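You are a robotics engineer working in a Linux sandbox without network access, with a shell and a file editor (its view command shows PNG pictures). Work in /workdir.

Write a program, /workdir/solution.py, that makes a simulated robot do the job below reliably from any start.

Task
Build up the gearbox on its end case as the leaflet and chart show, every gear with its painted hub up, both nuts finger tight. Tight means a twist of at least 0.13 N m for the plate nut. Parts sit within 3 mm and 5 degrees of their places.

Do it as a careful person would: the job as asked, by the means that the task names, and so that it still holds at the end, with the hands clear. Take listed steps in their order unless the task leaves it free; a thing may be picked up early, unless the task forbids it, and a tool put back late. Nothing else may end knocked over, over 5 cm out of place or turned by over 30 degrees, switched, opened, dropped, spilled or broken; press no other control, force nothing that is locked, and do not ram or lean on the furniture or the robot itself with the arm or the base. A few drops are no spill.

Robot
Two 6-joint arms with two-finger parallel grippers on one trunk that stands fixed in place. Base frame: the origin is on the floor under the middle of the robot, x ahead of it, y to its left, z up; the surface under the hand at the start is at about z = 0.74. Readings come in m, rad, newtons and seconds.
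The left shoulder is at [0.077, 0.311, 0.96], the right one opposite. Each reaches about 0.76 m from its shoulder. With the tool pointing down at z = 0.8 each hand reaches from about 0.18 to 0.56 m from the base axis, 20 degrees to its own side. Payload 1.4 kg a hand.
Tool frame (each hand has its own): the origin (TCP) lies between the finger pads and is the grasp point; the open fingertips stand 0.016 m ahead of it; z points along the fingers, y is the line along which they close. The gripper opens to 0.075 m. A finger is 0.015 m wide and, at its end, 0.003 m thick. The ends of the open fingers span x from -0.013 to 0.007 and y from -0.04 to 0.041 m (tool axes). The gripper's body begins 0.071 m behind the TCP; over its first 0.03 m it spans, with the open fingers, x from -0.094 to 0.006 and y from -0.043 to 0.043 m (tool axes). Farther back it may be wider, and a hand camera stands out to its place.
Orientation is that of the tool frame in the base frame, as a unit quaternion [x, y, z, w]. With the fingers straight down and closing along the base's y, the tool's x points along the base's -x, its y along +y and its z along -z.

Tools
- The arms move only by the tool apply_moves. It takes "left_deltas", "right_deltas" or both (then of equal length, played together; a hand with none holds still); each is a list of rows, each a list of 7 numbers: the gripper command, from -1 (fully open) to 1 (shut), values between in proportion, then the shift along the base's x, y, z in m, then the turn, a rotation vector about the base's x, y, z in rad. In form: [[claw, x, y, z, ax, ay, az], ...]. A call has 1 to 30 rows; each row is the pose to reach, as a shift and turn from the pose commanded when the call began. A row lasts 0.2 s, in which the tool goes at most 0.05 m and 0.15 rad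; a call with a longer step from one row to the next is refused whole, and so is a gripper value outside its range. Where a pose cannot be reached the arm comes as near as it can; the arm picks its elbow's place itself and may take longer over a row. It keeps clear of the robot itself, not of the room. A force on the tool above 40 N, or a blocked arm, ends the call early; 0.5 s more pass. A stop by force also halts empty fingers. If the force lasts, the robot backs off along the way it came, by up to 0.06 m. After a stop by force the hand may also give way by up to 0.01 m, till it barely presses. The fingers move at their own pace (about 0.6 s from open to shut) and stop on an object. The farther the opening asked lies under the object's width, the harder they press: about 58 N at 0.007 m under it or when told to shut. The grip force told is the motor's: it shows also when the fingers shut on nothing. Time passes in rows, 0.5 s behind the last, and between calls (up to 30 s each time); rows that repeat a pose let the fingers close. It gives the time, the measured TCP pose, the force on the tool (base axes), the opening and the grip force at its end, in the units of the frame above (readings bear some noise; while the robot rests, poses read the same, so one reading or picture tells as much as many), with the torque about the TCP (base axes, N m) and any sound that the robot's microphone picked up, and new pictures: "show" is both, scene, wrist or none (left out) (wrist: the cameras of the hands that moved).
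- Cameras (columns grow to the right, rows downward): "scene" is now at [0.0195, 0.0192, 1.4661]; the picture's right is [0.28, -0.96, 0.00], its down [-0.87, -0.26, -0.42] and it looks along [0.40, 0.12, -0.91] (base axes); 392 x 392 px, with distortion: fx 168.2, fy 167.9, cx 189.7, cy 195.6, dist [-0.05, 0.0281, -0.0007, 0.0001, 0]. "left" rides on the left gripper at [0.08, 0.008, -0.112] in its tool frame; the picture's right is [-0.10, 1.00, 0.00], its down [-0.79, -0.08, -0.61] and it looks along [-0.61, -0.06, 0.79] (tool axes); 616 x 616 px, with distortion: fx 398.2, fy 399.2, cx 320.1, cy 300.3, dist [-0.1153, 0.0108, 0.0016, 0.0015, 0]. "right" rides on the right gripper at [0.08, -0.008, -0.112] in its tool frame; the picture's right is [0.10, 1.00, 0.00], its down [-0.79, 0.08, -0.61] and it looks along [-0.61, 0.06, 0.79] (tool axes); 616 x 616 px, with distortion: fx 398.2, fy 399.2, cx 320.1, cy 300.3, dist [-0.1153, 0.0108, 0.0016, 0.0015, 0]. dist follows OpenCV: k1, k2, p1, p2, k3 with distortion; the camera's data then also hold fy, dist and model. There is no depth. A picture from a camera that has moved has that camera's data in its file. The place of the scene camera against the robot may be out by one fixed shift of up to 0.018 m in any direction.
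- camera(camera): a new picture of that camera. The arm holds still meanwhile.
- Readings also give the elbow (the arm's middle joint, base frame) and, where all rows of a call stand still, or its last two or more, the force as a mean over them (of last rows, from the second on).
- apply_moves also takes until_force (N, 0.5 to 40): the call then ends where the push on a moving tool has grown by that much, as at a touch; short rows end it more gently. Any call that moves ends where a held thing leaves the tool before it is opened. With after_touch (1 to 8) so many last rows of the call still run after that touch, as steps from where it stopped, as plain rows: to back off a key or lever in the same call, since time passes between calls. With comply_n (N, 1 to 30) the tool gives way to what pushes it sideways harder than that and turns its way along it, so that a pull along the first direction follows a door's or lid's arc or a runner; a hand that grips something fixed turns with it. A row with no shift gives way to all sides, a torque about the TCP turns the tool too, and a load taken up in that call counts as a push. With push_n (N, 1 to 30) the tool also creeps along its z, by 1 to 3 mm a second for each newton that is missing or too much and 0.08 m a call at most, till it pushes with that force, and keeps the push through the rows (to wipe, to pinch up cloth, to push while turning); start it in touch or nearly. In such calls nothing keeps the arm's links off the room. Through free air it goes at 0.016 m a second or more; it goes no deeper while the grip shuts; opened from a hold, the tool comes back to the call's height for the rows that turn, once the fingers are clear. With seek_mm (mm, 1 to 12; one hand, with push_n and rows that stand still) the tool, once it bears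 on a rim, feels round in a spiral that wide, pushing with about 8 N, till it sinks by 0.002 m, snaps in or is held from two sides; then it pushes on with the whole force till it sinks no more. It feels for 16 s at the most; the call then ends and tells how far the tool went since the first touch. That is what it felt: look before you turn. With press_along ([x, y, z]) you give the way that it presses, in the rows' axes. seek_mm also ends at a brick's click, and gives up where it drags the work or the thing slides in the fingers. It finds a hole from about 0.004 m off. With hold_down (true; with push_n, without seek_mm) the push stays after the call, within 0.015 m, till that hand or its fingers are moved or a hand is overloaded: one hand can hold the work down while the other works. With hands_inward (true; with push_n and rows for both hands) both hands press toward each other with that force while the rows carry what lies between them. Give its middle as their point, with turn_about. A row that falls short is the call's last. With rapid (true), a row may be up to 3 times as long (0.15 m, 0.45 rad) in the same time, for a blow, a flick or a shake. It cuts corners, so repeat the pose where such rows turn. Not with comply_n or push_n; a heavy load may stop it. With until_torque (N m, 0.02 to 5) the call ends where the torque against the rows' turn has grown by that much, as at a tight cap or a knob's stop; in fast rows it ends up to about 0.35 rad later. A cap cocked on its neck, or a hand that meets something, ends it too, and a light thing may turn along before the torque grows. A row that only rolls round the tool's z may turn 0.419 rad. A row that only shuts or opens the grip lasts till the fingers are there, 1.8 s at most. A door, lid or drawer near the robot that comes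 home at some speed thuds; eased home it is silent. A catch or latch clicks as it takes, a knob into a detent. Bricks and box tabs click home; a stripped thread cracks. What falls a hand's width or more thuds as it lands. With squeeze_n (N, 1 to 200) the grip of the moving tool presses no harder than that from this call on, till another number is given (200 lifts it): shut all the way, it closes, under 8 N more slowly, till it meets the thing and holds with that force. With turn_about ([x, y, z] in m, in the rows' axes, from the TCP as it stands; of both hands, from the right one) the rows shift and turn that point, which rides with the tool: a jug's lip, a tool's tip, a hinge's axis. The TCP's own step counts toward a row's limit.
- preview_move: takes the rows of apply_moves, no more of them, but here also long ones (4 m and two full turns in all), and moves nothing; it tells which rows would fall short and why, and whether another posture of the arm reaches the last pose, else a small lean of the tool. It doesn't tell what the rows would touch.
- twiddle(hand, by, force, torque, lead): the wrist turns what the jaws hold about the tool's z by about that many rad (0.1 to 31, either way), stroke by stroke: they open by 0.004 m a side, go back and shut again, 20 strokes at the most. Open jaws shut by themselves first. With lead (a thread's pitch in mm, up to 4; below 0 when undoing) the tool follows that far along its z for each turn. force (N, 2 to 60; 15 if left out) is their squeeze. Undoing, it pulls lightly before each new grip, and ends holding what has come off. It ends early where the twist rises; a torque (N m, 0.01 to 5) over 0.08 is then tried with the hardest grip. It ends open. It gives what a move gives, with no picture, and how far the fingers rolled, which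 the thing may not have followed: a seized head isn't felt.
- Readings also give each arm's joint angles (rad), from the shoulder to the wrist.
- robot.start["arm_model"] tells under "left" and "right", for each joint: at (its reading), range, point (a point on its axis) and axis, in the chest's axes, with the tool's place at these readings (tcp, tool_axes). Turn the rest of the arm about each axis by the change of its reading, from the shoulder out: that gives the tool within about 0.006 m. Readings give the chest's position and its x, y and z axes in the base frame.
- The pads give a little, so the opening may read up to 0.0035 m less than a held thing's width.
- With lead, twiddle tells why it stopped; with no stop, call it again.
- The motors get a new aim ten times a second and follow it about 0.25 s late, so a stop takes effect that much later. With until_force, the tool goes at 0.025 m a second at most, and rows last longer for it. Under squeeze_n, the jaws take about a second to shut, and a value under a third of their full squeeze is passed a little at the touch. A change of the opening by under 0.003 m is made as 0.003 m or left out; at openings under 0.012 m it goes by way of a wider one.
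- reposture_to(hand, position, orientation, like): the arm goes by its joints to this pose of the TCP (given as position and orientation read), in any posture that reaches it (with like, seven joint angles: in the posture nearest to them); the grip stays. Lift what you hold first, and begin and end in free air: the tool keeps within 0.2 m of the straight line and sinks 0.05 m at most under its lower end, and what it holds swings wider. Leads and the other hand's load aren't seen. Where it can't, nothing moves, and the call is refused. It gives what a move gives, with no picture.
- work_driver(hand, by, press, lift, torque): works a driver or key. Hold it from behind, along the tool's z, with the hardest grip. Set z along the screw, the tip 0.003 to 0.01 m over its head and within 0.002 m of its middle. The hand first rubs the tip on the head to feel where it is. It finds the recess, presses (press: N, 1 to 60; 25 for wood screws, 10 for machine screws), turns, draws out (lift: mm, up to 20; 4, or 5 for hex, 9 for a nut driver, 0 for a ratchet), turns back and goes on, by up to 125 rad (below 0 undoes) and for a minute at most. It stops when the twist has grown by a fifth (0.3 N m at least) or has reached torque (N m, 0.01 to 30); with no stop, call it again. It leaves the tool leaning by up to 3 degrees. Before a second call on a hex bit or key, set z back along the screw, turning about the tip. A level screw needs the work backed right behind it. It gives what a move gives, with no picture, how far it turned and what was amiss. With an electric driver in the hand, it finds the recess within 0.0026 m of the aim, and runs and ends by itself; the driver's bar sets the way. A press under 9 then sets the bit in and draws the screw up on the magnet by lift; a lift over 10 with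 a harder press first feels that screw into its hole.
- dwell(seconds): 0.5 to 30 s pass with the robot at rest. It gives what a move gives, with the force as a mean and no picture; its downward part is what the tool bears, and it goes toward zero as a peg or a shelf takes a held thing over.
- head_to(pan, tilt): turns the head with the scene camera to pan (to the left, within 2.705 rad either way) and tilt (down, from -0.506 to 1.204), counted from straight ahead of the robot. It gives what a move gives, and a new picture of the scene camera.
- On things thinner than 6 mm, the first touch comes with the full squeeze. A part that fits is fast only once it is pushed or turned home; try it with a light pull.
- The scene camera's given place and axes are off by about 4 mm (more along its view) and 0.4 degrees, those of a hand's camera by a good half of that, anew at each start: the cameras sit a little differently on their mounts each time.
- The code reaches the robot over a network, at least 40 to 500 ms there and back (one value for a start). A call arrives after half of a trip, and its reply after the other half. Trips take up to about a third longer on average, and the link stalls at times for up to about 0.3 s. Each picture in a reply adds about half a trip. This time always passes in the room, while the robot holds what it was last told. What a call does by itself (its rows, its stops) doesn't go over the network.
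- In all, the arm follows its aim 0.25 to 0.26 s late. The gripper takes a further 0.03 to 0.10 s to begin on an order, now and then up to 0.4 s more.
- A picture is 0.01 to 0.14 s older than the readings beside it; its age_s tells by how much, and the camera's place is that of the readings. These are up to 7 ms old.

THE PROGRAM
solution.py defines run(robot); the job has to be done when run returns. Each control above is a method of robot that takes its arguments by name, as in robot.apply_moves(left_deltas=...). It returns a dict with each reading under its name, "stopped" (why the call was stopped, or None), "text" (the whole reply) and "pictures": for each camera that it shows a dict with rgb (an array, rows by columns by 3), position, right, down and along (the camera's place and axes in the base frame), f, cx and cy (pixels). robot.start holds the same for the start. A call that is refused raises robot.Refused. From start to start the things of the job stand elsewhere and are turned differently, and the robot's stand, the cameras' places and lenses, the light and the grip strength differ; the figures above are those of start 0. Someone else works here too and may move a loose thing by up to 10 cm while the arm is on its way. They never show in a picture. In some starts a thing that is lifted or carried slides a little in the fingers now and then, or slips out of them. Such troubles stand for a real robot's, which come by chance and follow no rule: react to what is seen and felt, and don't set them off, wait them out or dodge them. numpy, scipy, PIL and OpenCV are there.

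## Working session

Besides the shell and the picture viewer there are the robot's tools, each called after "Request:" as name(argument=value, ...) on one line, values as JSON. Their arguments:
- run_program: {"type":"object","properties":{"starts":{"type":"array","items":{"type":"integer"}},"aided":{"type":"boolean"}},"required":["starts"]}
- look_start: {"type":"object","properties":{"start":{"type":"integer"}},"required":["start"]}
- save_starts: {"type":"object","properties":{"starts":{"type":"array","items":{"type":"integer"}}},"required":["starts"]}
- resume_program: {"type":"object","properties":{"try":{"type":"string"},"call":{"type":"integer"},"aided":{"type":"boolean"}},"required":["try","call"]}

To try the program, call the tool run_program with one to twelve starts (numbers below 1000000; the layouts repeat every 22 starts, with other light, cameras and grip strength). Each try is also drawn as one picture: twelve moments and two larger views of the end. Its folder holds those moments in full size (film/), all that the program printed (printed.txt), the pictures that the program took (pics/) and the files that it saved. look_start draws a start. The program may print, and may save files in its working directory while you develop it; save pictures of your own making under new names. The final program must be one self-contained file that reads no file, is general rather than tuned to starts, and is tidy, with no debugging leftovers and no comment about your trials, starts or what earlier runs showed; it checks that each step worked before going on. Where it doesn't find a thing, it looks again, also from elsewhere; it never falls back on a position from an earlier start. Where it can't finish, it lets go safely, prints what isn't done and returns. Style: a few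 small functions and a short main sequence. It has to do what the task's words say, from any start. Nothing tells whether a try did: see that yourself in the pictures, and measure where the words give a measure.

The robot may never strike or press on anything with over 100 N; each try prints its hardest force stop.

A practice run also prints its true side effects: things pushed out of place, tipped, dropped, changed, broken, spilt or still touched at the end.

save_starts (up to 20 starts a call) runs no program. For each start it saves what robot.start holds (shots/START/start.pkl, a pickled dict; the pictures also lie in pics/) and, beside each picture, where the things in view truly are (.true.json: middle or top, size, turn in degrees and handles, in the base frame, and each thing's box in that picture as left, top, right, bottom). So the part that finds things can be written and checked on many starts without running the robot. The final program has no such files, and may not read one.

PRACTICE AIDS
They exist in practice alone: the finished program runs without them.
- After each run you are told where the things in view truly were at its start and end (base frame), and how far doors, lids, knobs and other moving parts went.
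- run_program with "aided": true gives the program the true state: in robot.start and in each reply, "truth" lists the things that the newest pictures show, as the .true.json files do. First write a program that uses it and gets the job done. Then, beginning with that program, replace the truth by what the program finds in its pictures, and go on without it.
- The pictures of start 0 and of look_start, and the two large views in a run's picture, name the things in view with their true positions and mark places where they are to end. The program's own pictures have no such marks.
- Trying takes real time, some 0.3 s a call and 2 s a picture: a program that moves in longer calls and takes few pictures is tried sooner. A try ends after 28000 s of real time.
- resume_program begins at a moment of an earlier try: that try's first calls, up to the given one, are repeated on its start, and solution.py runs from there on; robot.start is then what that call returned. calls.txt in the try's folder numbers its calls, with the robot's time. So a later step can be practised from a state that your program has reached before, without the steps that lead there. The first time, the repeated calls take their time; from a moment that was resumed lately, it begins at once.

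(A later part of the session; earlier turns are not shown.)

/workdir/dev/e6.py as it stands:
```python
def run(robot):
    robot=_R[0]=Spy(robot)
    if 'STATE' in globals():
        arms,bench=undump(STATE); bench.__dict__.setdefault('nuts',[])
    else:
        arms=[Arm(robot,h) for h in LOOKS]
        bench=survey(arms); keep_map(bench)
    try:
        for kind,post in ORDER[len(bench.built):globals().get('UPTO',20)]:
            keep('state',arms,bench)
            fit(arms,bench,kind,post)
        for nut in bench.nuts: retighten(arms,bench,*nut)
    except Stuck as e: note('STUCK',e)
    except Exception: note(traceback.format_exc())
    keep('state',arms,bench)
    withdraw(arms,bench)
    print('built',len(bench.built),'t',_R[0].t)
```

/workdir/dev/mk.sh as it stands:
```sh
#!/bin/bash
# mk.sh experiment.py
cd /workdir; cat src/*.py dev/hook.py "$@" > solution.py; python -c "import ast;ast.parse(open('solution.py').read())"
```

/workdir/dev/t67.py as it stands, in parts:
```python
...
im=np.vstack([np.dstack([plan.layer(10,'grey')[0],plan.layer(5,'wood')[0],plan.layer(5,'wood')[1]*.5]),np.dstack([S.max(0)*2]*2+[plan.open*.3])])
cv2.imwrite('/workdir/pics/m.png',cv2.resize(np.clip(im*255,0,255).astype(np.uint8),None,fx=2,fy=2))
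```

Request:
run_program(starts=[144,145,146,147,148,149,150,151,152,153,154,155])

```text
start 144: the program ran to its end; ended at 1654 s after 666 calls; force stops 0; side effects: none; picture: runs/077_start144/film.png
truly, at the start (base frame, m): eighteen tooth gear middle [0.677, 0.44, 0.75], turned 159.0 degrees; forty tooth gear middle [0.6, 0.575, 0.75], turned -150.0 degrees; twenty-three tooth gear middle [0.498, 0.594, 0.75], turned -15.0 degrees; spacer sleeve middle [0.34, 0.027, 0.745], turned -87.0 degrees; synchro hub middle [0.397, -0.037, 0.745], turned 171.0 degrees; twenty-three tooth gear middle [0.39, 0.318, 0.75], turned -128.0 degrees; thirty-five tooth gear middle [0.386, 0.425, 0.75], turned 40.0 degrees; spacer sleeve middle [0.489, -0.348, 0.745], turned -17.0 degrees; spacer sleeve middle [0.526, -0.269, 0.745], turned 68.0 degrees; twenty-seven tooth gear middle [0.415, 0.596, 0.75], turned 105.0 degrees; thirty-one tooth gear middle [0.513, 0.457, 0.75], turned 102.0 degrees; spacer sleeve middle [0.356, -0.313, 0.745], turned 142.0 degrees; synchro hub middle [0.599, -0.182, 0.745], turned -156.0 degrees; thirty-one tooth gear middle [0.658, 0.302, 0.75], turned 116.0 degrees; twenty-seven tooth gear middle [0.509, 0.367, 0.75], turned -171.0 degrees; sealed bearing middle [0.526, -0.036, 0.746], turned -170.0 degrees
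truly, at the end (base frame, m): eighteen tooth gear middle [0.5, 0.189, 0.78], turned 154.0 degrees; forty tooth gear middle [0.5, 0.131, 0.78], turned -175.0 degrees; twenty-three tooth gear middle [0.465, 0.209, 0.78], turned -56.0 degrees; synchro hub middle [0.5, 0.131, 0.795], turned 143.0 degrees; twenty-three tooth gear middle [0.5, 0.189, 0.81], turned -147.0 degrees; thirty-five tooth gear middle [0.5, 0.131, 0.81], turned 18.0 degrees; twenty-seven tooth gear middle [0.5, 0.131, 0.87], turned 43.0 degrees; thirty-one tooth gear middle [0.5, 0.131, 0.84], turned 76.0 degrees; synchro hub middle [0.5, 0.131, 0.855], turned -122.0 degrees; thirty-one tooth gear middle [0.5, 0.189, 0.87], turned 101.0 degrees; twenty-seven tooth gear middle [0.5, 0.189, 0.84], turned 146.0 degrees; sealed bearing middle [0.5, 0.131, 0.886], turned -154.0 degrees; sealed bearing middle [0.5, 0.189, 0.886], turned -112.0 degrees; bearing plate middle [0.5, 0.16, 0.888], turned 90.0 degrees; plate nut middle [0.5, 0.068, 0.899], turned -69.0 degrees; plate nut middle [0.5, 0.252, 0.899], turned 73.0 degrees
The gearbox is built and both nuts are tight.

start 145: the program ran to its end; ended at 1709 s after 675 calls; force stops 0; side effects: none; picture: runs/077_start145/film.png
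truly, at the start (base frame, m): eighteen tooth gear middle [0.597, 0.535, 0.75], turned -107.0 degrees; forty tooth gear middle [0.666, 0.66, 0.75], turned -90.0 degrees; twenty-three tooth gear middle [0.466, 0.604, 0.75], turned 62.0 degrees; spacer sleeve middle [0.388, -0.125, 0.745], turned 126.0 degrees; synchro hub middle [0.628, 0.141, 0.745], turned -100.0 degrees; twenty-three tooth gear middle [0.351, 0.324, 0.75], turned 3.0 degrees; thirty-five tooth gear middle [0.386, 0.498, 0.75], turned -79.0 degrees; spacer sleeve middle [0.386, -0.181, 0.745], turned -59.0 degrees; spacer sleeve middle [0.553, -0.184, 0.745], turned 146.0 degrees; twenty-seven tooth gear middle [0.364, 0.615, 0.75], turned 64.0 degrees; thirty-one tooth gear middle [0.509, 0.511, 0.75], turned 85.0 degrees; spacer sleeve middle [0.587, -0.241, 0.745], turned -65.0 degrees; synchro hub middle [0.509, -0.084, 0.745], turned -81.0 degrees; thirty-one tooth gear middle [0.637, 0.287, 0.75], turned -107.0 degrees; twenty-seven tooth gear middle [0.541, 0.424, 0.75], turned 168.0 degrees; sealed bearing middle [0.446, -0.208, 0.746], turned 175.0 degrees
truly, at the end (base frame, m): eighteen tooth gear middle [0.5, 0.239, 0.78], turned -140.0 degrees; forty tooth gear middle [0.5, 0.181, 0.78], turned -113.0 degrees; twenty-three tooth gear middle [0.465, 0.26, 0.78], turned 28.0 degrees; synchro hub middle [0.5, 0.181, 0.855], turned -99.0 degrees; twenty-three tooth gear middle [0.5, 0.239, 0.81], turned -10.0 degrees; thirty-five tooth gear middle [0.5, 0.181, 0.81], turned -109.0 degrees; twenty-seven tooth gear middle [0.5, 0.239, 0.84], turned -8.0 degrees; thirty-one tooth gear middle [0.5, 0.181, 0.84], turned 53.0 degrees; synchro hub middle [0.5, 0.181, 0.795], turned -109.0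 degrees; thirty-one tooth gear middle [0.5, 0.239, 0.87], turned -91.0 degrees; twenty-seven tooth gear middle [0.5, 0.181, 0.87], turned 139.0 degrees; sealed bearing middle [0.5, 0.239, 0.886], turned -144.0 degrees; sealed bearing middle [0.5, 0.181, 0.886], turned -9.0 degrees; bearing plate middle [0.5, 0.21, 0.888], turned -90.0 degrees; plate nut middle [0.5, 0.118, 0.899], turned 177.0 degrees; plate nut middle [0.5, 0.302, 0.899], turned -28.0 degrees
Trying again: the green gear is not where it seemed to be
The gearbox is built and both nuts are tight.

start 146: the program ran to its end; ended at 1648 s after 704 calls; force stops 0; side effects: none; picture: runs/077_start146/film.png
truly, at the start (base frame, m): eighteen tooth gear middle [0.714, 0.285, 0.75], turned 37.0 degrees; forty tooth gear middle [0.642, 0.503, 0.75], turned -93.0 degrees; twenty-three tooth gear middle [0.513, 0.491, 0.75], turned -81.0 degrees; spacer sleeve middle [0.357, 0.096, 0.745], turned 117.0 degrees; synchro hub middle [0.641, -0.197, 0.745], turned -115.0 degrees; twenty-three tooth gear middle [0.382, 0.28, 0.75], turned 19.0 degrees; thirty-five tooth gear middle [0.392, 0.398, 0.75], turned -64.0 degrees; spacer sleeve middle [0.434, -0.137, 0.745], turned 130.0 degrees; spacer sleeve middle [0.617, -0.019, 0.745], turned -125.0 degrees; twenty-seven tooth gear middle [0.441, 0.498, 0.75], turned 88.0 degrees; thirty-one tooth gear middle [0.493, 0.397, 0.75], turned 95.0 degrees; spacer sleeve middle [0.345, -0.107, 0.745], turned 76.0 degrees; synchro hub middle [0.353, 0.002, 0.745], turned 42.0 degrees; thirty-one tooth gear middle [0.664, 0.141, 0.75], turned 150.0 degrees; twenty-seven tooth gear middle [0.551, 0.308, 0.75], turned 138.0 degrees;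 sealed bearing middle [0.527, -0.44, 0.746], turned 159.0 degrees
truly, at the end (base frame, m): eighteen tooth gear middle [0.5, 0.139, 0.78], turned 19.0 degrees; forty tooth gear middle [0.5, 0.081, 0.78], turned -101.0 degrees; twenty-three tooth gear middle [0.465, 0.159, 0.78], turned -120.0 degrees; synchro hub middle [0.5, 0.081, 0.855], turned -87.0 degrees; twenty-three tooth gear middle [0.5, 0.139, 0.81], turned 16.0 degrees; thirty-five tooth gear middle [0.5, 0.081, 0.81], turned -77.0 degrees; twenty-seven tooth gear middle [0.5, 0.139, 0.84], turned 34.0 degrees; thirty-one tooth gear middle [0.5, 0.081, 0.84], turned 77.0 degrees; spacer sleeve middle [0.5, 0.138, 0.795], turned 125.0 degrees; synchro hub middle [0.5, 0.081, 0.795], turned 16.0 degrees; thirty-one tooth gear middle [0.5, 0.139, 0.87], turned 160.0 degrees; twenty-seven tooth gear middle [0.5, 0.081, 0.87], turned 111.0 degrees; sealed bearing middle [0.5, 0.081, 0.886], turned -126.0 degrees; sealed bearing middle [0.5, 0.139, 0.886], turned -178.0 degrees; bearing plate middle [0.5, 0.11, 0.888], turned 90.0 degrees; plate nut middle [0.5, 0.018, 0.899], turned 47.0 degrees
Trying again: the brass hub cannot be brought to its place in this hold
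Trying again: the bearing cannot be brought to its place in this hold
The gearbox is built and both nuts are tight.

start 147: the program ran to its end; ended at 1571 s after 629 calls; force stops 0; side effects: none; picture: runs/077_start147/film.png
truly, at the start (base frame, m): eighteen tooth gear middle [0.548, 0.486, 0.75], turned 29.0 degrees; forty tooth gear middle [0.526, 0.64, 0.75], turned 20.0 degrees; twenty-three tooth gear middle [0.4, 0.579, 0.75], turned -46.0 degrees; spacer sleeve middle [0.239, 0.19, 0.745], turned 25.0 degrees; synchro hub middle [0.418, -0.247, 0.745], turned 81.0 degrees; twenty-three tooth gear middle [0.271, 0.315, 0.75], turned 145.0 degrees; thirty-five tooth gear middle [0.305, 0.519, 0.75], turned 150.0 degrees; spacer sleeve middle [0.618, -0.051, 0.745], turned -52.0 degrees; spacer sleeve middle [0.355, -0.177, 0.745], turned -161.0 degrees; thirty-one tooth gear middle [0.421, 0.489, 0.75], turned 106.0 degrees; spacer sleeve middle [0.296, -0.047, 0.745], turned -122.0 degrees; synchro hub middle [0.559, 0.158, 0.745], turned -73.0 degrees; thirty-one tooth gear middle [0.52, 0.262, 0.75], turned -131.0 degrees; twenty-seven tooth gear middle [0.468, 0.383, 0.75], turned -106.0 degrees; sealed bearing middle [0.291, -0.253, 0.746], turned -45.0 degrees; sealed bearing middle [0.54, 0.079, 0.746], turned 121.0 degrees
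truly, at the end (base frame, m): eighteen tooth gear middle [0.4, 0.239, 0.78], turned 7.0 degrees; forty tooth gear middle [0.4, 0.181, 0.78], turned -13.0 degrees; twenty-three tooth gear middle [0.365, 0.26, 0.78], turned -118.0 degrees; synchro hub middle [0.4, 0.181, 0.855], turned 162.0 degrees; twenty-three tooth gear middle [0.4, 0.239, 0.81], turned 72.0 degrees; thirty-five tooth gear middle [0.4, 0.181, 0.81], turned 97.0 degrees; twenty-seven tooth gear middle [0.4, 0.239, 0.84], turned 167.0 degrees; thirty-one tooth gear middle [0.4, 0.181, 0.84], turned 72.0 degrees; synchro hub middle [0.4, 0.181, 0.795], turned -126.0 degrees; thirty-one tooth gear middle [0.4, 0.239, 0.87], turned -106.0 degrees; twenty-seven tooth gear middle [0.4, 0.181, 0.87], turned -141.0 degrees; sealed bearing middle [0.4, 0.239, 0.886], turned -11.0 degrees; sealed bearing middle [0.4, 0.181, 0.886], turned 98.0 degrees; bearing plate middle [0.401, 0.21, 0.888], turned 90.0 degrees; plate nut middle [0.4, 0.118, 0.899], turned -9.0 degrees; plate nut middle [0.4, 0.302, 0.899], turned 21.0 degrees
Trying again: the brass hub cannot be brought to its place in this hold
Trying again: the nut cannot be brought to its place in this hold
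The gearbox is built and both nuts are tight.

start 148: the program ran to its end; ended at 1612 s after 657 calls; force stops 0; side effects: none; picture: runs/077_start148/film.png
truly, at the start (base frame, m): eighteen tooth gear middle [0.59, 0.435, 0.75], turned -164.0 degrees; twenty-three tooth gear middle [0.415, 0.53, 0.75], turned -46.0 degrees; spacer sleeve middle [0.389, -0.283, 0.745], turned -34.0 degrees; synchro hub middle [0.616, 0.088, 0.745], turned 7.0 degrees; twenty-three tooth gear middle [0.376, 0.407, 0.75], turned -2.0 degrees; thirty-five tooth gear middle [0.319, 0.485, 0.75], turned -6.0 degrees; spacer sleeve middle [0.226, -0.045, 0.745], turned 67.0 degrees; spacer sleeve middle [0.382, -0.092, 0.745], turned -175.0 degrees; twenty-seven tooth gear middle [0.33, 0.616, 0.75], turned 98.0 degrees; thirty-one tooth gear middle [0.499, 0.503, 0.75], turned 106.0 degrees; spacer sleeve middle [0.553, -0.031, 0.745], turned 101.0 degrees; synchro hub middle [0.435, -0.189, 0.745], turned 67.0 degrees; twenty-seven tooth gear middle [0.466, 0.411, 0.75], turned 175.0 degrees; sealed bearing middle [0.255, -0.242, 0.746], turned 40.0 degrees; sealed bearing middle [0.564, -0.153, 0.746], turned -55.0 degrees; bearing plate middle [0.372, 0.014, 0.745], turned -7.0 degrees
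truly, at the end (base frame, m): eighteen tooth gear middle [0.4, 0.239, 0.78], turned 178.0 degrees; forty tooth gear middle [0.4, 0.181, 0.78], turned 79.0 degrees; twenty-three tooth gear middle [0.364, 0.259, 0.78], turned -109.0 degrees; twenty-three tooth gear middle [0.4, 0.239, 0.81], turned -25.0 degrees; thirty-five tooth gear middle [0.4, 0.181, 0.81], turned -47.0 degrees; twenty-seven tooth gear middle [0.4, 0.181, 0.87], turned 27.0 degrees; thirty-one tooth gear middle [0.4, 0.181, 0.84], turned 75.0 degrees; synchro hub middle [0.4, 0.181, 0.855], turned 56.0 degrees; thirty-one tooth gear middle [0.4, 0.239, 0.87], turned -46.0 degrees; twenty-seven tooth gear middle [0.4, 0.239, 0.84], turned 126.0 degrees; sealed bearing middle [0.4, 0.239, 0.886], turned 25.0 degrees; sealed bearing middle [0.4, 0.181, 0.886], turned -9.0 degrees; bearing plate middle [0.4, 0.21, 0.888], turned 90.0 degrees; plate nut middle [0.4, 0.302, 0.899], turned 158.0 degrees; plate nut middle [0.4, 0.118, 0.899], turned -8.0 degrees
Trying again: the brass hub is not where it seemed to be
The gearbox is built and both nuts are tight.

start 149: the program ran to its end; ended at 1683 s after 651 calls; force stops 0; side effects: none; picture: runs/077_start149/film.png
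truly, at the start (base frame, m): eighteen tooth gear middle [0.575, 0.537, 0.75], turned -24.0 degrees; twenty-three tooth gear middle [0.451, 0.639, 0.75], turned -52.0 degrees; spacer sleeve middle [0.56, -0.085, 0.745], turned -105.0 degrees; synchro hub middle [0.357, -0.117, 0.745], turned -104.0 degrees; twenty-three tooth gear middle [0.298, 0.396, 0.75], turned -171.0 degrees; thirty-five tooth gear middle [0.345, 0.484, 0.75], turned 21.0 degrees; spacer sleeve middle [0.416, -0.198, 0.745], turned 11.0 degrees; spacer sleeve middle [0.671, -0.147, 0.745], turned -130.0 degrees; twenty-seven tooth gear middle [0.353, 0.619, 0.75], turned 68.0 degrees; thirty-one tooth gear middle [0.642, 0.433, 0.75], turned 2.0 degrees; spacer sleeve middle [0.561, -0.303, 0.745], turned 89.0 degrees; synchro hub middle [0.465, -0.106, 0.745], turned 110.0 degrees; thirty-one tooth gear middle [0.587, 0.192, 0.75], turned -159.0 degrees; twenty-seven tooth gear middle [0.499, 0.451, 0.75], turned -174.0 degrees; sealed bearing middle [0.624, -0.065, 0.746], turned -108.0 degrees; sealed bearing middle [0.612, 0.024, 0.746], turned 139.0 degrees
truly, at the end (base frame, m): eighteen tooth gear middle [0.45, 0.239, 0.78], turned -57.0 degrees; forty tooth gear middle [0.45, 0.181, 0.78], turned -136.0 degrees; twenty-three tooth gear middle [0.415, 0.259, 0.78], turned -90.0 degrees; synchro hub middle [0.45, 0.181, 0.795], turned -126.0 degrees; twenty-three tooth gear middle [0.45, 0.239, 0.81], turned 135.0 degrees; thirty-five tooth gear middle [0.45, 0.181, 0.81], turned -13.0 degrees; twenty-seven tooth gear middle [0.45, 0.239, 0.84], turned -10.0 degrees; thirty-one tooth gear middle [0.45, 0.239, 0.87], turned -12.0 degrees; synchro hub middle [0.45, 0.181, 0.855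], turned 101.0 degrees; thirty-one tooth gear middle [0.45, 0.181, 0.84], turned -126.0 degrees; twenty-seven tooth gear middle [0.45, 0.181, 0.87], turned 150.0 degrees; sealed bearing middle [0.45, 0.239, 0.886], turned -70.0 degrees; sealed bearing middle [0.45, 0.181, 0.886], turned 150.0 degrees; bearing plate middle [0.449, 0.211, 0.888], turned -90.0 degrees; plate nut middle [0.45, 0.302, 0.899], turned 139.0 degrees; plate nut middle [0.45, 0.118, 0.899], turned -5.0 degrees
Trying again: the sleeve was not gripped well
The gearbox is built and both nuts are tight.

start 150: the program ran to its end; ended at 1975 s after 688 calls; force stops 0; side effects: none; picture: runs/077_start150/film.png
truly, at the start (base frame, m): eighteen tooth gear middle [0.59, 0.433, 0.75], turned -26.0 degrees; forty tooth gear middle [0.605, 0.581, 0.75], turned -48.0 degrees; twenty-three tooth gear middle [0.478, 0.558, 0.75], turned 110.0 degrees; spacer sleeve middle [0.348, -0.048, 0.745], turned 43.0 degrees; synchro hub middle [0.404, -0.197, 0.745], turned 14.0 degrees; twenty-three tooth gear middle [0.392, 0.339, 0.75], turned -150.0 degrees; thirty-five tooth gear middle [0.391, 0.439, 0.75], turned -153.0 degrees; spacer sleeve middle [0.543, -0.166, 0.745], turned -167.0 degrees; twenty-seven tooth gear middle [0.376, 0.582, 0.75], turned 81.0 degrees; thirty-one tooth gear middle [0.493, 0.469, 0.75], turned 86.0 degrees; spacer sleeve middle [0.358, -0.128, 0.745], turned -76.0 degrees; synchro hub middle [0.311, 0.085, 0.745], turned 55.0 degrees; thirty-one tooth gear middle [0.687, 0.204, 0.75], turned 74.0 degrees; twenty-seven tooth gear middle [0.501, 0.384, 0.75], turned 164.0 degrees; sealed bearing middle [0.654, -0.057, 0.746], turned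 -9.0 degrees; sealed bearing middle [0.711, -0.279, 0.746], turned 65.0 degrees
truly, at the end (base frame, m): eighteen tooth gear middle [0.5, 0.189, 0.78], turned -52.0 degrees; forty tooth gear middle [0.5, 0.131, 0.78], turned -58.0 degrees; twenty-three tooth gear middle [0.464, 0.209, 0.78], turned 81.0 degrees; synchro hub middle [0.5, 0.131, 0.855], turned 5.0 degrees; twenty-three tooth gear middle [0.5, 0.189, 0.81], turned -165.0 degrees; thirty-five tooth gear middle [0.5, 0.131, 0.81], turned -171.0 degrees; twenty-seven tooth gear middle [0.5, 0.189, 0.84], turned 2.0 degrees; thirty-one tooth gear middle [0.5, 0.131, 0.84], turned 58.0 degrees; synchro hub middle [0.5, 0.131, 0.795], turned 22.0 degrees; thirty-one tooth gear middle [0.5, 0.189, 0.87], turned 77.0 degrees; twenty-seven tooth gear middle [0.5, 0.131, 0.87], turned 132.0 degrees; sealed bearing middle [0.5, 0.131, 0.886], turned 31.0 degrees; sealed bearing middle [0.5, 0.189, 0.886], turned 118.0 degrees; bearing plate middle [0.499, 0.159, 0.888], turned 90.0 degrees; plate nut middle [0.5, 0.068, 0.899], turned 50.0 degrees; plate nut middle [0.5, 0.252, 0.899], turned 12.0 degrees
Trying again: the lying white gear was not gripped well
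Trying again: the left arm has no free way
Trying again: the left arm has no free way
The gearbox is built and both nuts are tight.

start 151: the program ran to its end; ended at 1712 s after 649 calls; force stops 1, the hardest at 40 N; side effects: none; picture: runs/077_start151/film.png
truly, at the start (base frame, m): eighteen tooth gear middle [0.524, 0.38, 0.75], turned -89.0 degrees; forty tooth gear middle [0.507, 0.71, 0.75], turned 48.0 degrees; twenty-three tooth gear middle [0.396, 0.602, 0.75], turned -66.0 degrees; spacer sleeve middle [0.523, -0.068, 0.745], turned 99.0 degrees; synchro hub middle [0.584, -0.175, 0.745], turned 110.0 degrees; twenty-three tooth gear middle [0.304, 0.401, 0.75], turned -11.0 degrees; thirty-five tooth gear middle [0.291, 0.492, 0.75], turned 34.0 degrees; spacer sleeve middle [0.585, -0.336, 0.745], turned -15.0 degrees; spacer sleeve middle [0.25, -0.267, 0.745], turned 133.0 degrees; twenty-seven tooth gear middle [0.303, 0.597, 0.75], turned 81.0 degrees; thirty-one tooth gear middle [0.425, 0.495, 0.75], turned 103.0 degrees; spacer sleeve middle [0.516, -0.014, 0.745], turned -86.0 degrees; synchro hub middle [0.566, 0.092, 0.745], turned 4.0 degrees; thirty-one tooth gear middle [0.552, 0.307, 0.75], turned -8.0 degrees; twenty-seven tooth gear middle [0.439, 0.399, 0.75], turned -176.0 degrees; sealed bearing middle [0.33, -0.128, 0.746], turned -148.0 degrees
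truly, at the end (base frame, m): eighteen tooth gear middle [0.4, 0.239, 0.78], turned -106.0 degrees; forty tooth gear middle [0.4, 0.181, 0.78], turned 4.0 degrees; twenty-three tooth gear middle [0.365, 0.259, 0.78], turned -105.0 degrees; synchro hub middle [0.4, 0.181, 0.855], turned 111.0 degrees; twenty-three tooth gear middle [0.4, 0.238, 0.81], turned -54.0 degrees; thirty-five tooth gear middle [0.4, 0.181, 0.81], turned -28.0 degrees; twenty-seven tooth gear middle [0.4, 0.239, 0.84], turned -1.0 degrees; thirty-one tooth gear middle [0.4, 0.181, 0.84], turned 73.0 degrees; thirty-one tooth gear middle [0.4, 0.239, 0.87], turned -4.0 degrees; twenty-seven tooth gear middle [0.4, 0.181, 0.87], turned 151.0 degrees; sealed bearing middle [0.4, 0.181, 0.886], turned -111.0 degrees; sealed bearing middle [0.4, 0.239, 0.886], turned 54.0 degrees; bearing plate middle [0.4, 0.21, 0.888], turned -90.0 degrees; plate nut middle [0.4, 0.302, 0.899], turned 77.0 degrees; plate nut middle [0.4, 0.118, 0.899], turned -67.0 degrees
Trying again: the brass hub cannot be brought to its place in this hold
The gearbox is built and both nuts are tight.

start 152: the program ran to its end; ended at 1669 s after 661 calls; force stops 0; side effects: none; picture: runs/077_start152/film.png
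truly, at the start (base frame, m): eighteen tooth gear middle [0.654, 0.407, 0.75], turned -125.0 degrees; forty tooth gear middle [0.677, 0.552, 0.75], turned 10.0 degrees; twenty-three tooth gear middle [0.531, 0.532, 0.75], turned 102.0 degrees; spacer sleeve middle [0.695, -0.323, 0.745], turned 164.0 degrees; synchro hub middle [0.35, 0.025, 0.745], turned 13.0 degrees; twenty-three tooth gear middle [0.355, 0.305, 0.75], turned 31.0 degrees; thirty-five tooth gear middle [0.405, 0.399, 0.75], turned 22.0 degrees; spacer sleeve middle [0.583, -0.429, 0.745], turned -178.0 degrees; spacer sleeve middle [0.482, -0.281, 0.745], turned 15.0 degrees; twenty-seven tooth gear middle [0.41, 0.524, 0.75], turned -116.0 degrees; thirty-one tooth gear middle [0.537, 0.415, 0.75], turned 133.0 degrees; spacer sleeve middle [0.572, -0.347, 0.745], turned -22.0 degrees; synchro hub middle [0.475, -0.161, 0.745], turned -27.0 degrees; thirty-one tooth gear middle [0.642, 0.301, 0.75], turned -31.0 degrees; twenty-seven tooth gear middle [0.549, 0.312, 0.75], turned 152.0 degrees; sealed bearing middle [0.394, -0.202, 0.746], turned -95.0 degrees
truly, at the end (base frame, m): eighteen tooth gear middle [0.5, 0.139, 0.78], turned -143.0 degrees; forty tooth gear middle [0.5, 0.081, 0.78], turned -15.0 degrees; twenty-three tooth gear middle [0.464, 0.159, 0.78], turned 65.0 degrees; synchro hub middle [0.5, 0.081, 0.795], turned -15.0 degrees; twenty-three tooth gear middle [0.5, 0.139, 0.81], turned 26.0 degrees; thirty-five tooth gear middle [0.5, 0.081, 0.81], turned 16.0 degrees; spacer sleeve middle [0.5, 0.139, 0.795], turned 85.0 degrees; twenty-seven tooth gear middle [0.5, 0.138, 0.84], turned 167.0 degrees; thirty-one tooth gear middle [0.5, 0.081, 0.84], turned 108.0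 degrees; synchro hub middle [0.5, 0.081, 0.855], turned 2.0 degrees; thirty-one tooth gear middle [0.5, 0.139, 0.87], turned -51.0 degrees; twenty-seven tooth gear middle [0.5, 0.081, 0.87], turned 124.0 degrees; sealed bearing middle [0.5, 0.081, 0.886], turned -62.0 degrees; sealed bearing middle [0.5, 0.139, 0.886], turned 170.0 degrees; bearing plate middle [0.5, 0.11, 0.888], turned 90.0 degrees; plate nut middle [0.5, 0.202, 0.899], turned -50.0 degrees
The gearbox is built and both nuts are tight.

start 153: the program ran to its end; ended at 1654 s after 618 calls; force stops 1, the hardest at 40 N; side effects: none; picture: runs/077_start153/film.png
truly, at the start (base frame, m): eighteen tooth gear middle [0.594, 0.417, 0.75], turned 70.0 degrees; twenty-three tooth gear middle [0.455, 0.629, 0.75], turned -57.0 degrees; spacer sleeve middle [0.487, -0.288, 0.745], turned -33.0 degrees; synchro hub middle [0.379, 0.004, 0.745], turned -131.0 degrees; twenty-three tooth gear middle [0.272, 0.366, 0.75], turned -19.0 degrees; thirty-five tooth gear middle [0.414, 0.499, 0.75], turned 19.0 degrees; spacer sleeve middle [0.307, -0.092, 0.745], turned -85.0 degrees; spacer sleeve middle [0.464, -0.141, 0.745], turned -16.0 degrees; twenty-seven tooth gear middle [0.271, 0.55, 0.75], turned 54.0 degrees; thirty-one tooth gear middle [0.51, 0.444, 0.75], turned -99.0 degrees; spacer sleeve middle [0.44, -0.066, 0.745], turned -179.0 degrees; synchro hub middle [0.283, 0.052, 0.745], turned 46.0 degrees; thirty-one tooth gear middle [0.553, 0.273, 0.75], turned 119.0 degrees; twenty-seven tooth gear middle [0.417, 0.392, 0.75], turned 158.0 degrees; sealed bearing middle [0.593, -0.223, 0.746], turned 12.0 degrees; sealed bearing middle [0.379, -0.221, 0.746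], turned -93.0 degrees
truly, at the end (base frame, m): eighteen tooth gear middle [0.4, 0.239, 0.78], turned 57.0 degrees; forty tooth gear middle [0.4, 0.181, 0.78], turned -59.0 degrees; twenty-three tooth gear middle [0.365, 0.259, 0.78], turned -113.0 degrees; twenty-three tooth gear middle [0.4, 0.239, 0.81], turned -94.0 degrees; thirty-five tooth gear middle [0.4, 0.181, 0.81], turned -9.0 degrees; twenty-seven tooth gear middle [0.4, 0.181, 0.87], turned -14.0 degrees; thirty-one tooth gear middle [0.4, 0.181, 0.84], turned -123.0 degrees; synchro hub middle [0.4, 0.181, 0.855], turned 68.0 degrees; thirty-one tooth gear middle [0.4, 0.239, 0.87], turned 134.0 degrees; twenty-seven tooth gear middle [0.4, 0.239, 0.84], turned 110.0 degrees; sealed bearing middle [0.4, 0.239, 0.886], turned 61.0 degrees; sealed bearing middle [0.4, 0.181, 0.886], turned -54.0 degrees; bearing plate middle [0.401, 0.21, 0.888], turned 90.0 degrees; plate nut middle [0.4, 0.302, 0.899], turned -81.0 degrees; plate nut middle [0.4, 0.118, 0.899], turned -129.0 degrees
Trying again: the orange gear slipped out
Trying again: the green gear slipped out
The gearbox is built and both nuts are tight.

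start 154: the program ran to its end; ended at 1502 s after 598 calls; force stops 0; side effects: none; picture: runs/077_start154/film.png
truly, at the start (base frame, m): eighteen tooth gear middle [0.593, 0.49, 0.75], turned -88.0 degrees; forty tooth gear middle [0.469, 0.716, 0.75], turned -24.0 degrees; twenty-three tooth gear middle [0.406, 0.601, 0.75], turned -47.0 degrees; spacer sleeve middle [0.394, -0.055, 0.745], turned -145.0 degrees; synchro hub middle [0.575, -0.232, 0.745], turned -58.0 degrees; twenty-three tooth gear middle [0.26, 0.324, 0.75], turned 103.0 degrees; thirty-five tooth gear middle [0.306, 0.508, 0.75], turned 41.0 degrees; spacer sleeve middle [0.268, -0.258, 0.745], turned 68.0 degrees; spacer sleeve middle [0.394, -0.133, 0.745], turned 134.0 degrees; twenty-seven tooth gear middle [0.291, 0.631, 0.75], turned 57.0 degrees; thirty-one tooth gear middle [0.413, 0.49, 0.75], turned 100.0 degrees; spacer sleeve middle [0.258, 0.039, 0.745], turned 49.0 degrees; synchro hub middle [0.26, -0.166, 0.745], turned -34.0 degrees; thirty-one tooth gear middle [0.566, 0.388, 0.75], turned 22.0 degrees; twenty-seven tooth gear middle [0.436, 0.395, 0.75], turned 158.0 degrees; sealed bearing middle [0.361, -0.214, 0.746], turned -64.0 degrees
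truly, at the end (base frame, m): eighteen tooth gear middle [0.4, 0.239, 0.78], turned 175.0 degrees; forty tooth gear middle [0.4, 0.181, 0.78], turned -55.0 degrees; twenty-three tooth gear middle [0.364, 0.259, 0.78], turned -91.0 degrees; synchro hub middle [0.4, 0.181, 0.855], turned -11.0 degrees; twenty-three tooth gear middle [0.4, 0.239, 0.81], turned 162.0 degrees; thirty-five tooth gear middle [0.4, 0.181, 0.81], turned 11.0 degrees; twenty-seven tooth gear middle [0.4, 0.239, 0.84], turned -22.0 degrees; thirty-one tooth gear middle [0.4, 0.181, 0.84], turned 75.0 degrees; synchro hub middle [0.4, 0.181, 0.795], turned -20.0 degrees; thirty-one tooth gear middle [0.4, 0.239, 0.87], turned 2.0 degrees; twenty-seven tooth gear middle [0.4, 0.181, 0.87], turned 124.0 degrees; sealed bearing middle [0.4, 0.181, 0.886], turned -32.0 degrees; sealed bearing middle [0.4, 0.239, 0.886], turned -40.0 degrees; bearing plate middle [0.4, 0.21, 0.888], turned 90.0 degrees; plate nut middle [0.4, 0.302, 0.899], turned -46.0 degrees; plate nut middle [0.4, 0.118, 0.899], turned 53.0 degrees
Trying again: the yellow gear is not where it seemed to be
The gearbox is built and both nuts are tight.

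start 155: the program ran to its end; ended at 1719 s after 717 calls; force stops 0; side effects: none; picture: runs/077_start155/film.png
truly, at the start (base frame, m): forty tooth gear middle [0.624, 0.552, 0.75], turned -16.0 degrees; twenty-three tooth gear middle [0.475, 0.555, 0.75], turned 100.0 degrees; spacer sleeve middle [0.714, -0.192, 0.745], turned 141.0 degrees; synchro hub middle [0.494, -0.241, 0.745], turned 75.0 degrees; twenty-three tooth gear middle [0.369, 0.268, 0.75], turned 17.0 degrees; thirty-five tooth gear middle [0.373, 0.4, 0.75], turned 39.0 degrees; spacer sleeve middle [0.376, -0.207, 0.745], turned -38.0 degrees; spacer sleeve middle [0.569, -0.254, 0.745], turned -171.0 degrees; twenty-seven tooth gear middle [0.387, 0.526, 0.75], turned -144.0 degrees; thirty-one tooth gear middle [0.479, 0.413, 0.75], turned 104.0 degrees; spacer sleeve middle [0.594, -0.148, 0.745], turned 4.0 degrees; synchro hub middle [0.424, -0.426, 0.745], turned 41.0 degrees; thirty-one tooth gear middle [0.592, 0.335, 0.75], turned 85.0 degrees; twenty-seven tooth gear middle [0.5, 0.327, 0.75], turned 175.0 degrees; sealed bearing middle [0.358, -0.088, 0.746], turned 63.0 degrees; bearing plate middle [0.537, -0.067, 0.745], turned 10.0 degrees
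truly, at the end (base frame, m): eighteen tooth gear middle [0.5, 0.139, 0.78], turned -129.0 degrees; forty tooth gear middle [0.5, 0.081, 0.78], turned -34.0 degrees; twenty-three tooth gear middle [0.464, 0.159, 0.78], turned 62.0 degrees; synchro hub middle [0.5, 0.081, 0.795], turned 132.0 degrees; twenty-three tooth gear middle [0.5, 0.139, 0.81], turned 18.0 degrees; thirty-five tooth gear middle [0.5, 0.081, 0.81], turned 35.0 degrees; spacer sleeve middle [0.5, 0.139, 0.795], turned 9.0 degrees; twenty-seven tooth gear middle [0.5, 0.081, 0.87], turned 161.0 degrees; thirty-one tooth gear middle [0.5, 0.081, 0.84], turned 92.0 degrees; synchro hub middle [0.5, 0.081, 0.855], turned 108.0 degrees; thirty-one tooth gear middle [0.5, 0.139, 0.87], turned 69.0 degrees; twenty-seven tooth gear middle [0.5, 0.139, 0.84], turned 136.0 degrees; sealed bearing middle [0.5, 0.081, 0.886], turned 91.0 degrees; sealed bearing middle [0.5, 0.139, 0.886], turned 41.0 degrees; bearing plate middle [0.5, 0.11, 0.888], turned 90.0 degrees; plate nut middle [0.5, 0.202, 0.899], turned 70.0 degrees
Trying again: the red gear is not where it seemed to be
Trying again: the brass hub cannot be brought to its place in this hold
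The gearbox is built and both nuts are tight.
```

```bash
cd /workdir && ls runs/077_start151/film; for s in 151 153; do echo == $s; grep -v -E 'apply_moves$|reposture_to$' runs/077_start$s/calls.txt | grep -v -i torque | cut -c1-200 | head; done; ls runs/077_start150/pics/*.png | sed 's/.*\///' | awk -F_ '$1>=45 && $1<=130' | tr '\n' ' '; python - <<'E'
import cv2,numpy as np,glob
ims=[]
for s in range(144,156):
    im=cv2.imread(f'/workdir/runs/077_start{s}/film.png')
    if s==144: print(im.shape)
    f=sorted(glob.glob(f'/workdir/runs/077_start{s}/film/*'))
    im=cv2.imread(f[-1]); h,w=im.shape[:2]
    im=cv2.resize(im,(480,480*h//w)); cv2.putText(im,str(s),(5,24),0,.8,(0,255,255),2); ims.append(im)
cv2.imwrite('/workdir/pics/m.png',np.vstack([np.hstack(ims[i:i+4]) for i in range(0,12,4)]))
E
```

```text
00_0s.png
01_46s.png
02_118s.png
03_171s.png
04_277s.png
05_387s.png
06_599s.png
07_832s.png
08_1027s.png
09_1205s.png
10_1487s.png
11_1712s.png
== 151
== 153
050_left.png 052_left.png 061_left.png 069_left.png 071_left.png 073_left.png 074_left.png 082_left.png 083_left.png 084_left.png 096_left.png 104_left.png 110_left.png 112_left.png 119_left.png 125_left.png 128_left.png (1000, 1280, 3)
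```

View /workdir/pics/m.png

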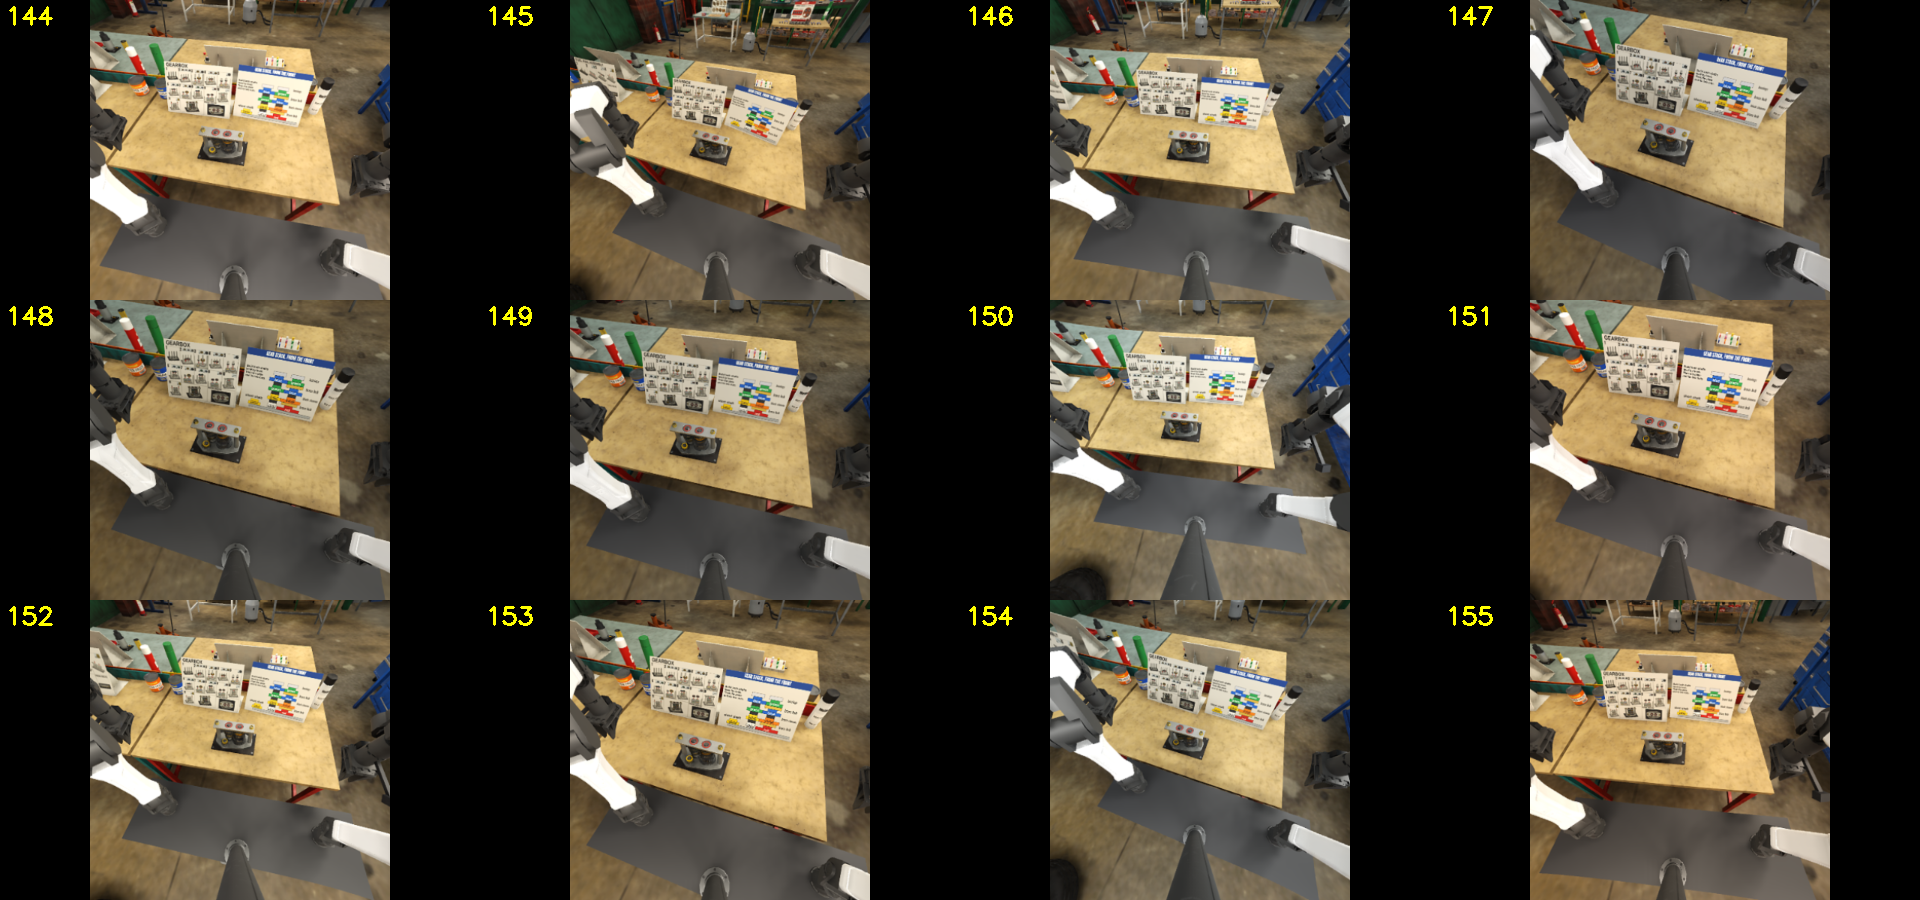

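```bash
cd /workdir && for s in 151 153 154; do echo == $s; grep reposture runs/077_start$s/calls.txt | awk '{printf "%s ",$1}'; echo; ls runs/077_start$s/pics/*.png | sed 's/.*\///; s/.png//; s/_left/L/; s/_right/R/' | awk -F'[LR]' '$1>=300' | tr '\n' ' '; echo; done; python - <<'E'
import cv2, numpy as np
fs=['050','052','061','069','071','073','074','082','083','084','096','104']
ims=[]
for f in fs:
    im=cv2.imread(f'runs/077_start150/pics/{f}_left.png')[::-1,::-1][150:]
    im=np.ascontiguousarray(cv2.resize(im,None,fx=.75,fy=.75)); cv2.putText(im,f,(5,20),0,0.7,(0,255,255),2); ims.append(im)
cv2.imwrite('pics/m.png',np.vstack([np.hstack(ims[i:i+4]) for i in range(0,len(ims),4)]))
E
sed -n 44,112p runs/077_start150/calls.txt | awk '{printf "%s:%s ",$1,$2}'
```

```text
== 151
2 4 146 159 162 208 223 239 246 254 314 327 495 508 
300L 306L 312L 314L 320L 326L 329L 336L 345L 347L 353L 358L 364R 377L 384L 388L 390L 396L 405L 425L 426L 433L 552R 566L 573L 
== 153
2 4 98 120 196 209 231 276 289 466 479 
303L 305L 311L 317L 322R 336L 342L 350L 352L 358L 366L 386L 387L 394L 521R 534L 541L 
== 154
2 4 177 203 260 273 446 459 
305R 318L 325L 330L 332L 340L 350L 371L 372L 379L 499R 513L 519L 
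44:149.3 45:152.1 46:154.3 47:161.1 48:164.7 49:166.4 50:169.1 51:174.4 52:178.9 53:183.9 54:186.0 55:188.7 56:190.9 57:192.7 58:194.7 59:198.9 60:203.7 61:209.5 62:212.4 63:215.2 64:217.4 65:219.2 66:226.4 67:229.1 68:231.3 69:233.1 70:234.9 71:238.9 72:241.6 73:244.4 74:246.6 75:248.4 76:252.6 77:255.4 78:258.5 79:260.7 80:267.5 81:270.8 82:272.6 83:275.4 84:279.9 85:282.0 86:284.8 87:287.0 88:288.8 89:293.1 90:295.9 91:299.0 92:301.2 93:308.0 94:311.1 95:312.9 96:315.4 97:320.0 98:322.3 99:325.1 100:327.3 101:329.1 102:333.7 103:336.5 104:339.7 105:341.9 106:348.6 107:351.8 108:353.4 109:355.8 110:360.2 111:362.6 112:365.3 
```

View /workdir/pics/m.png

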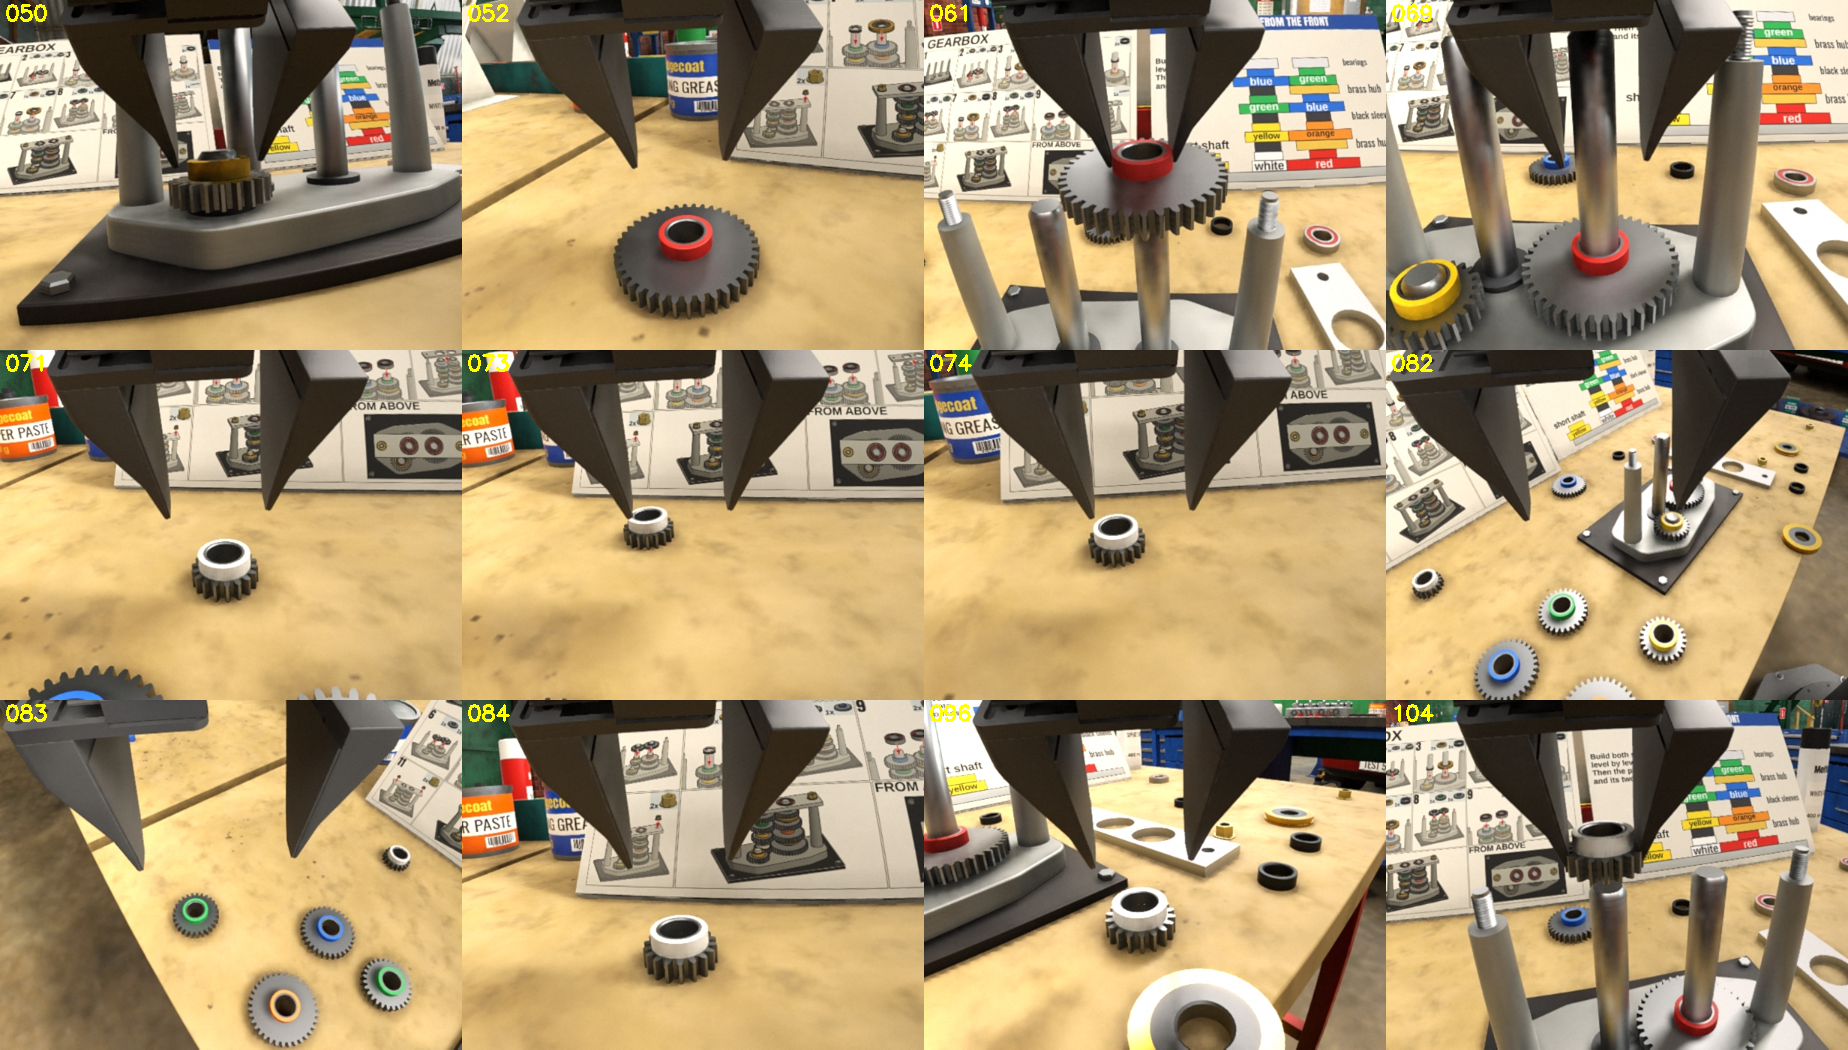

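```bash
cd /workdir && dev/mk.sh dev/e6.py
```

```text
(no output)
```

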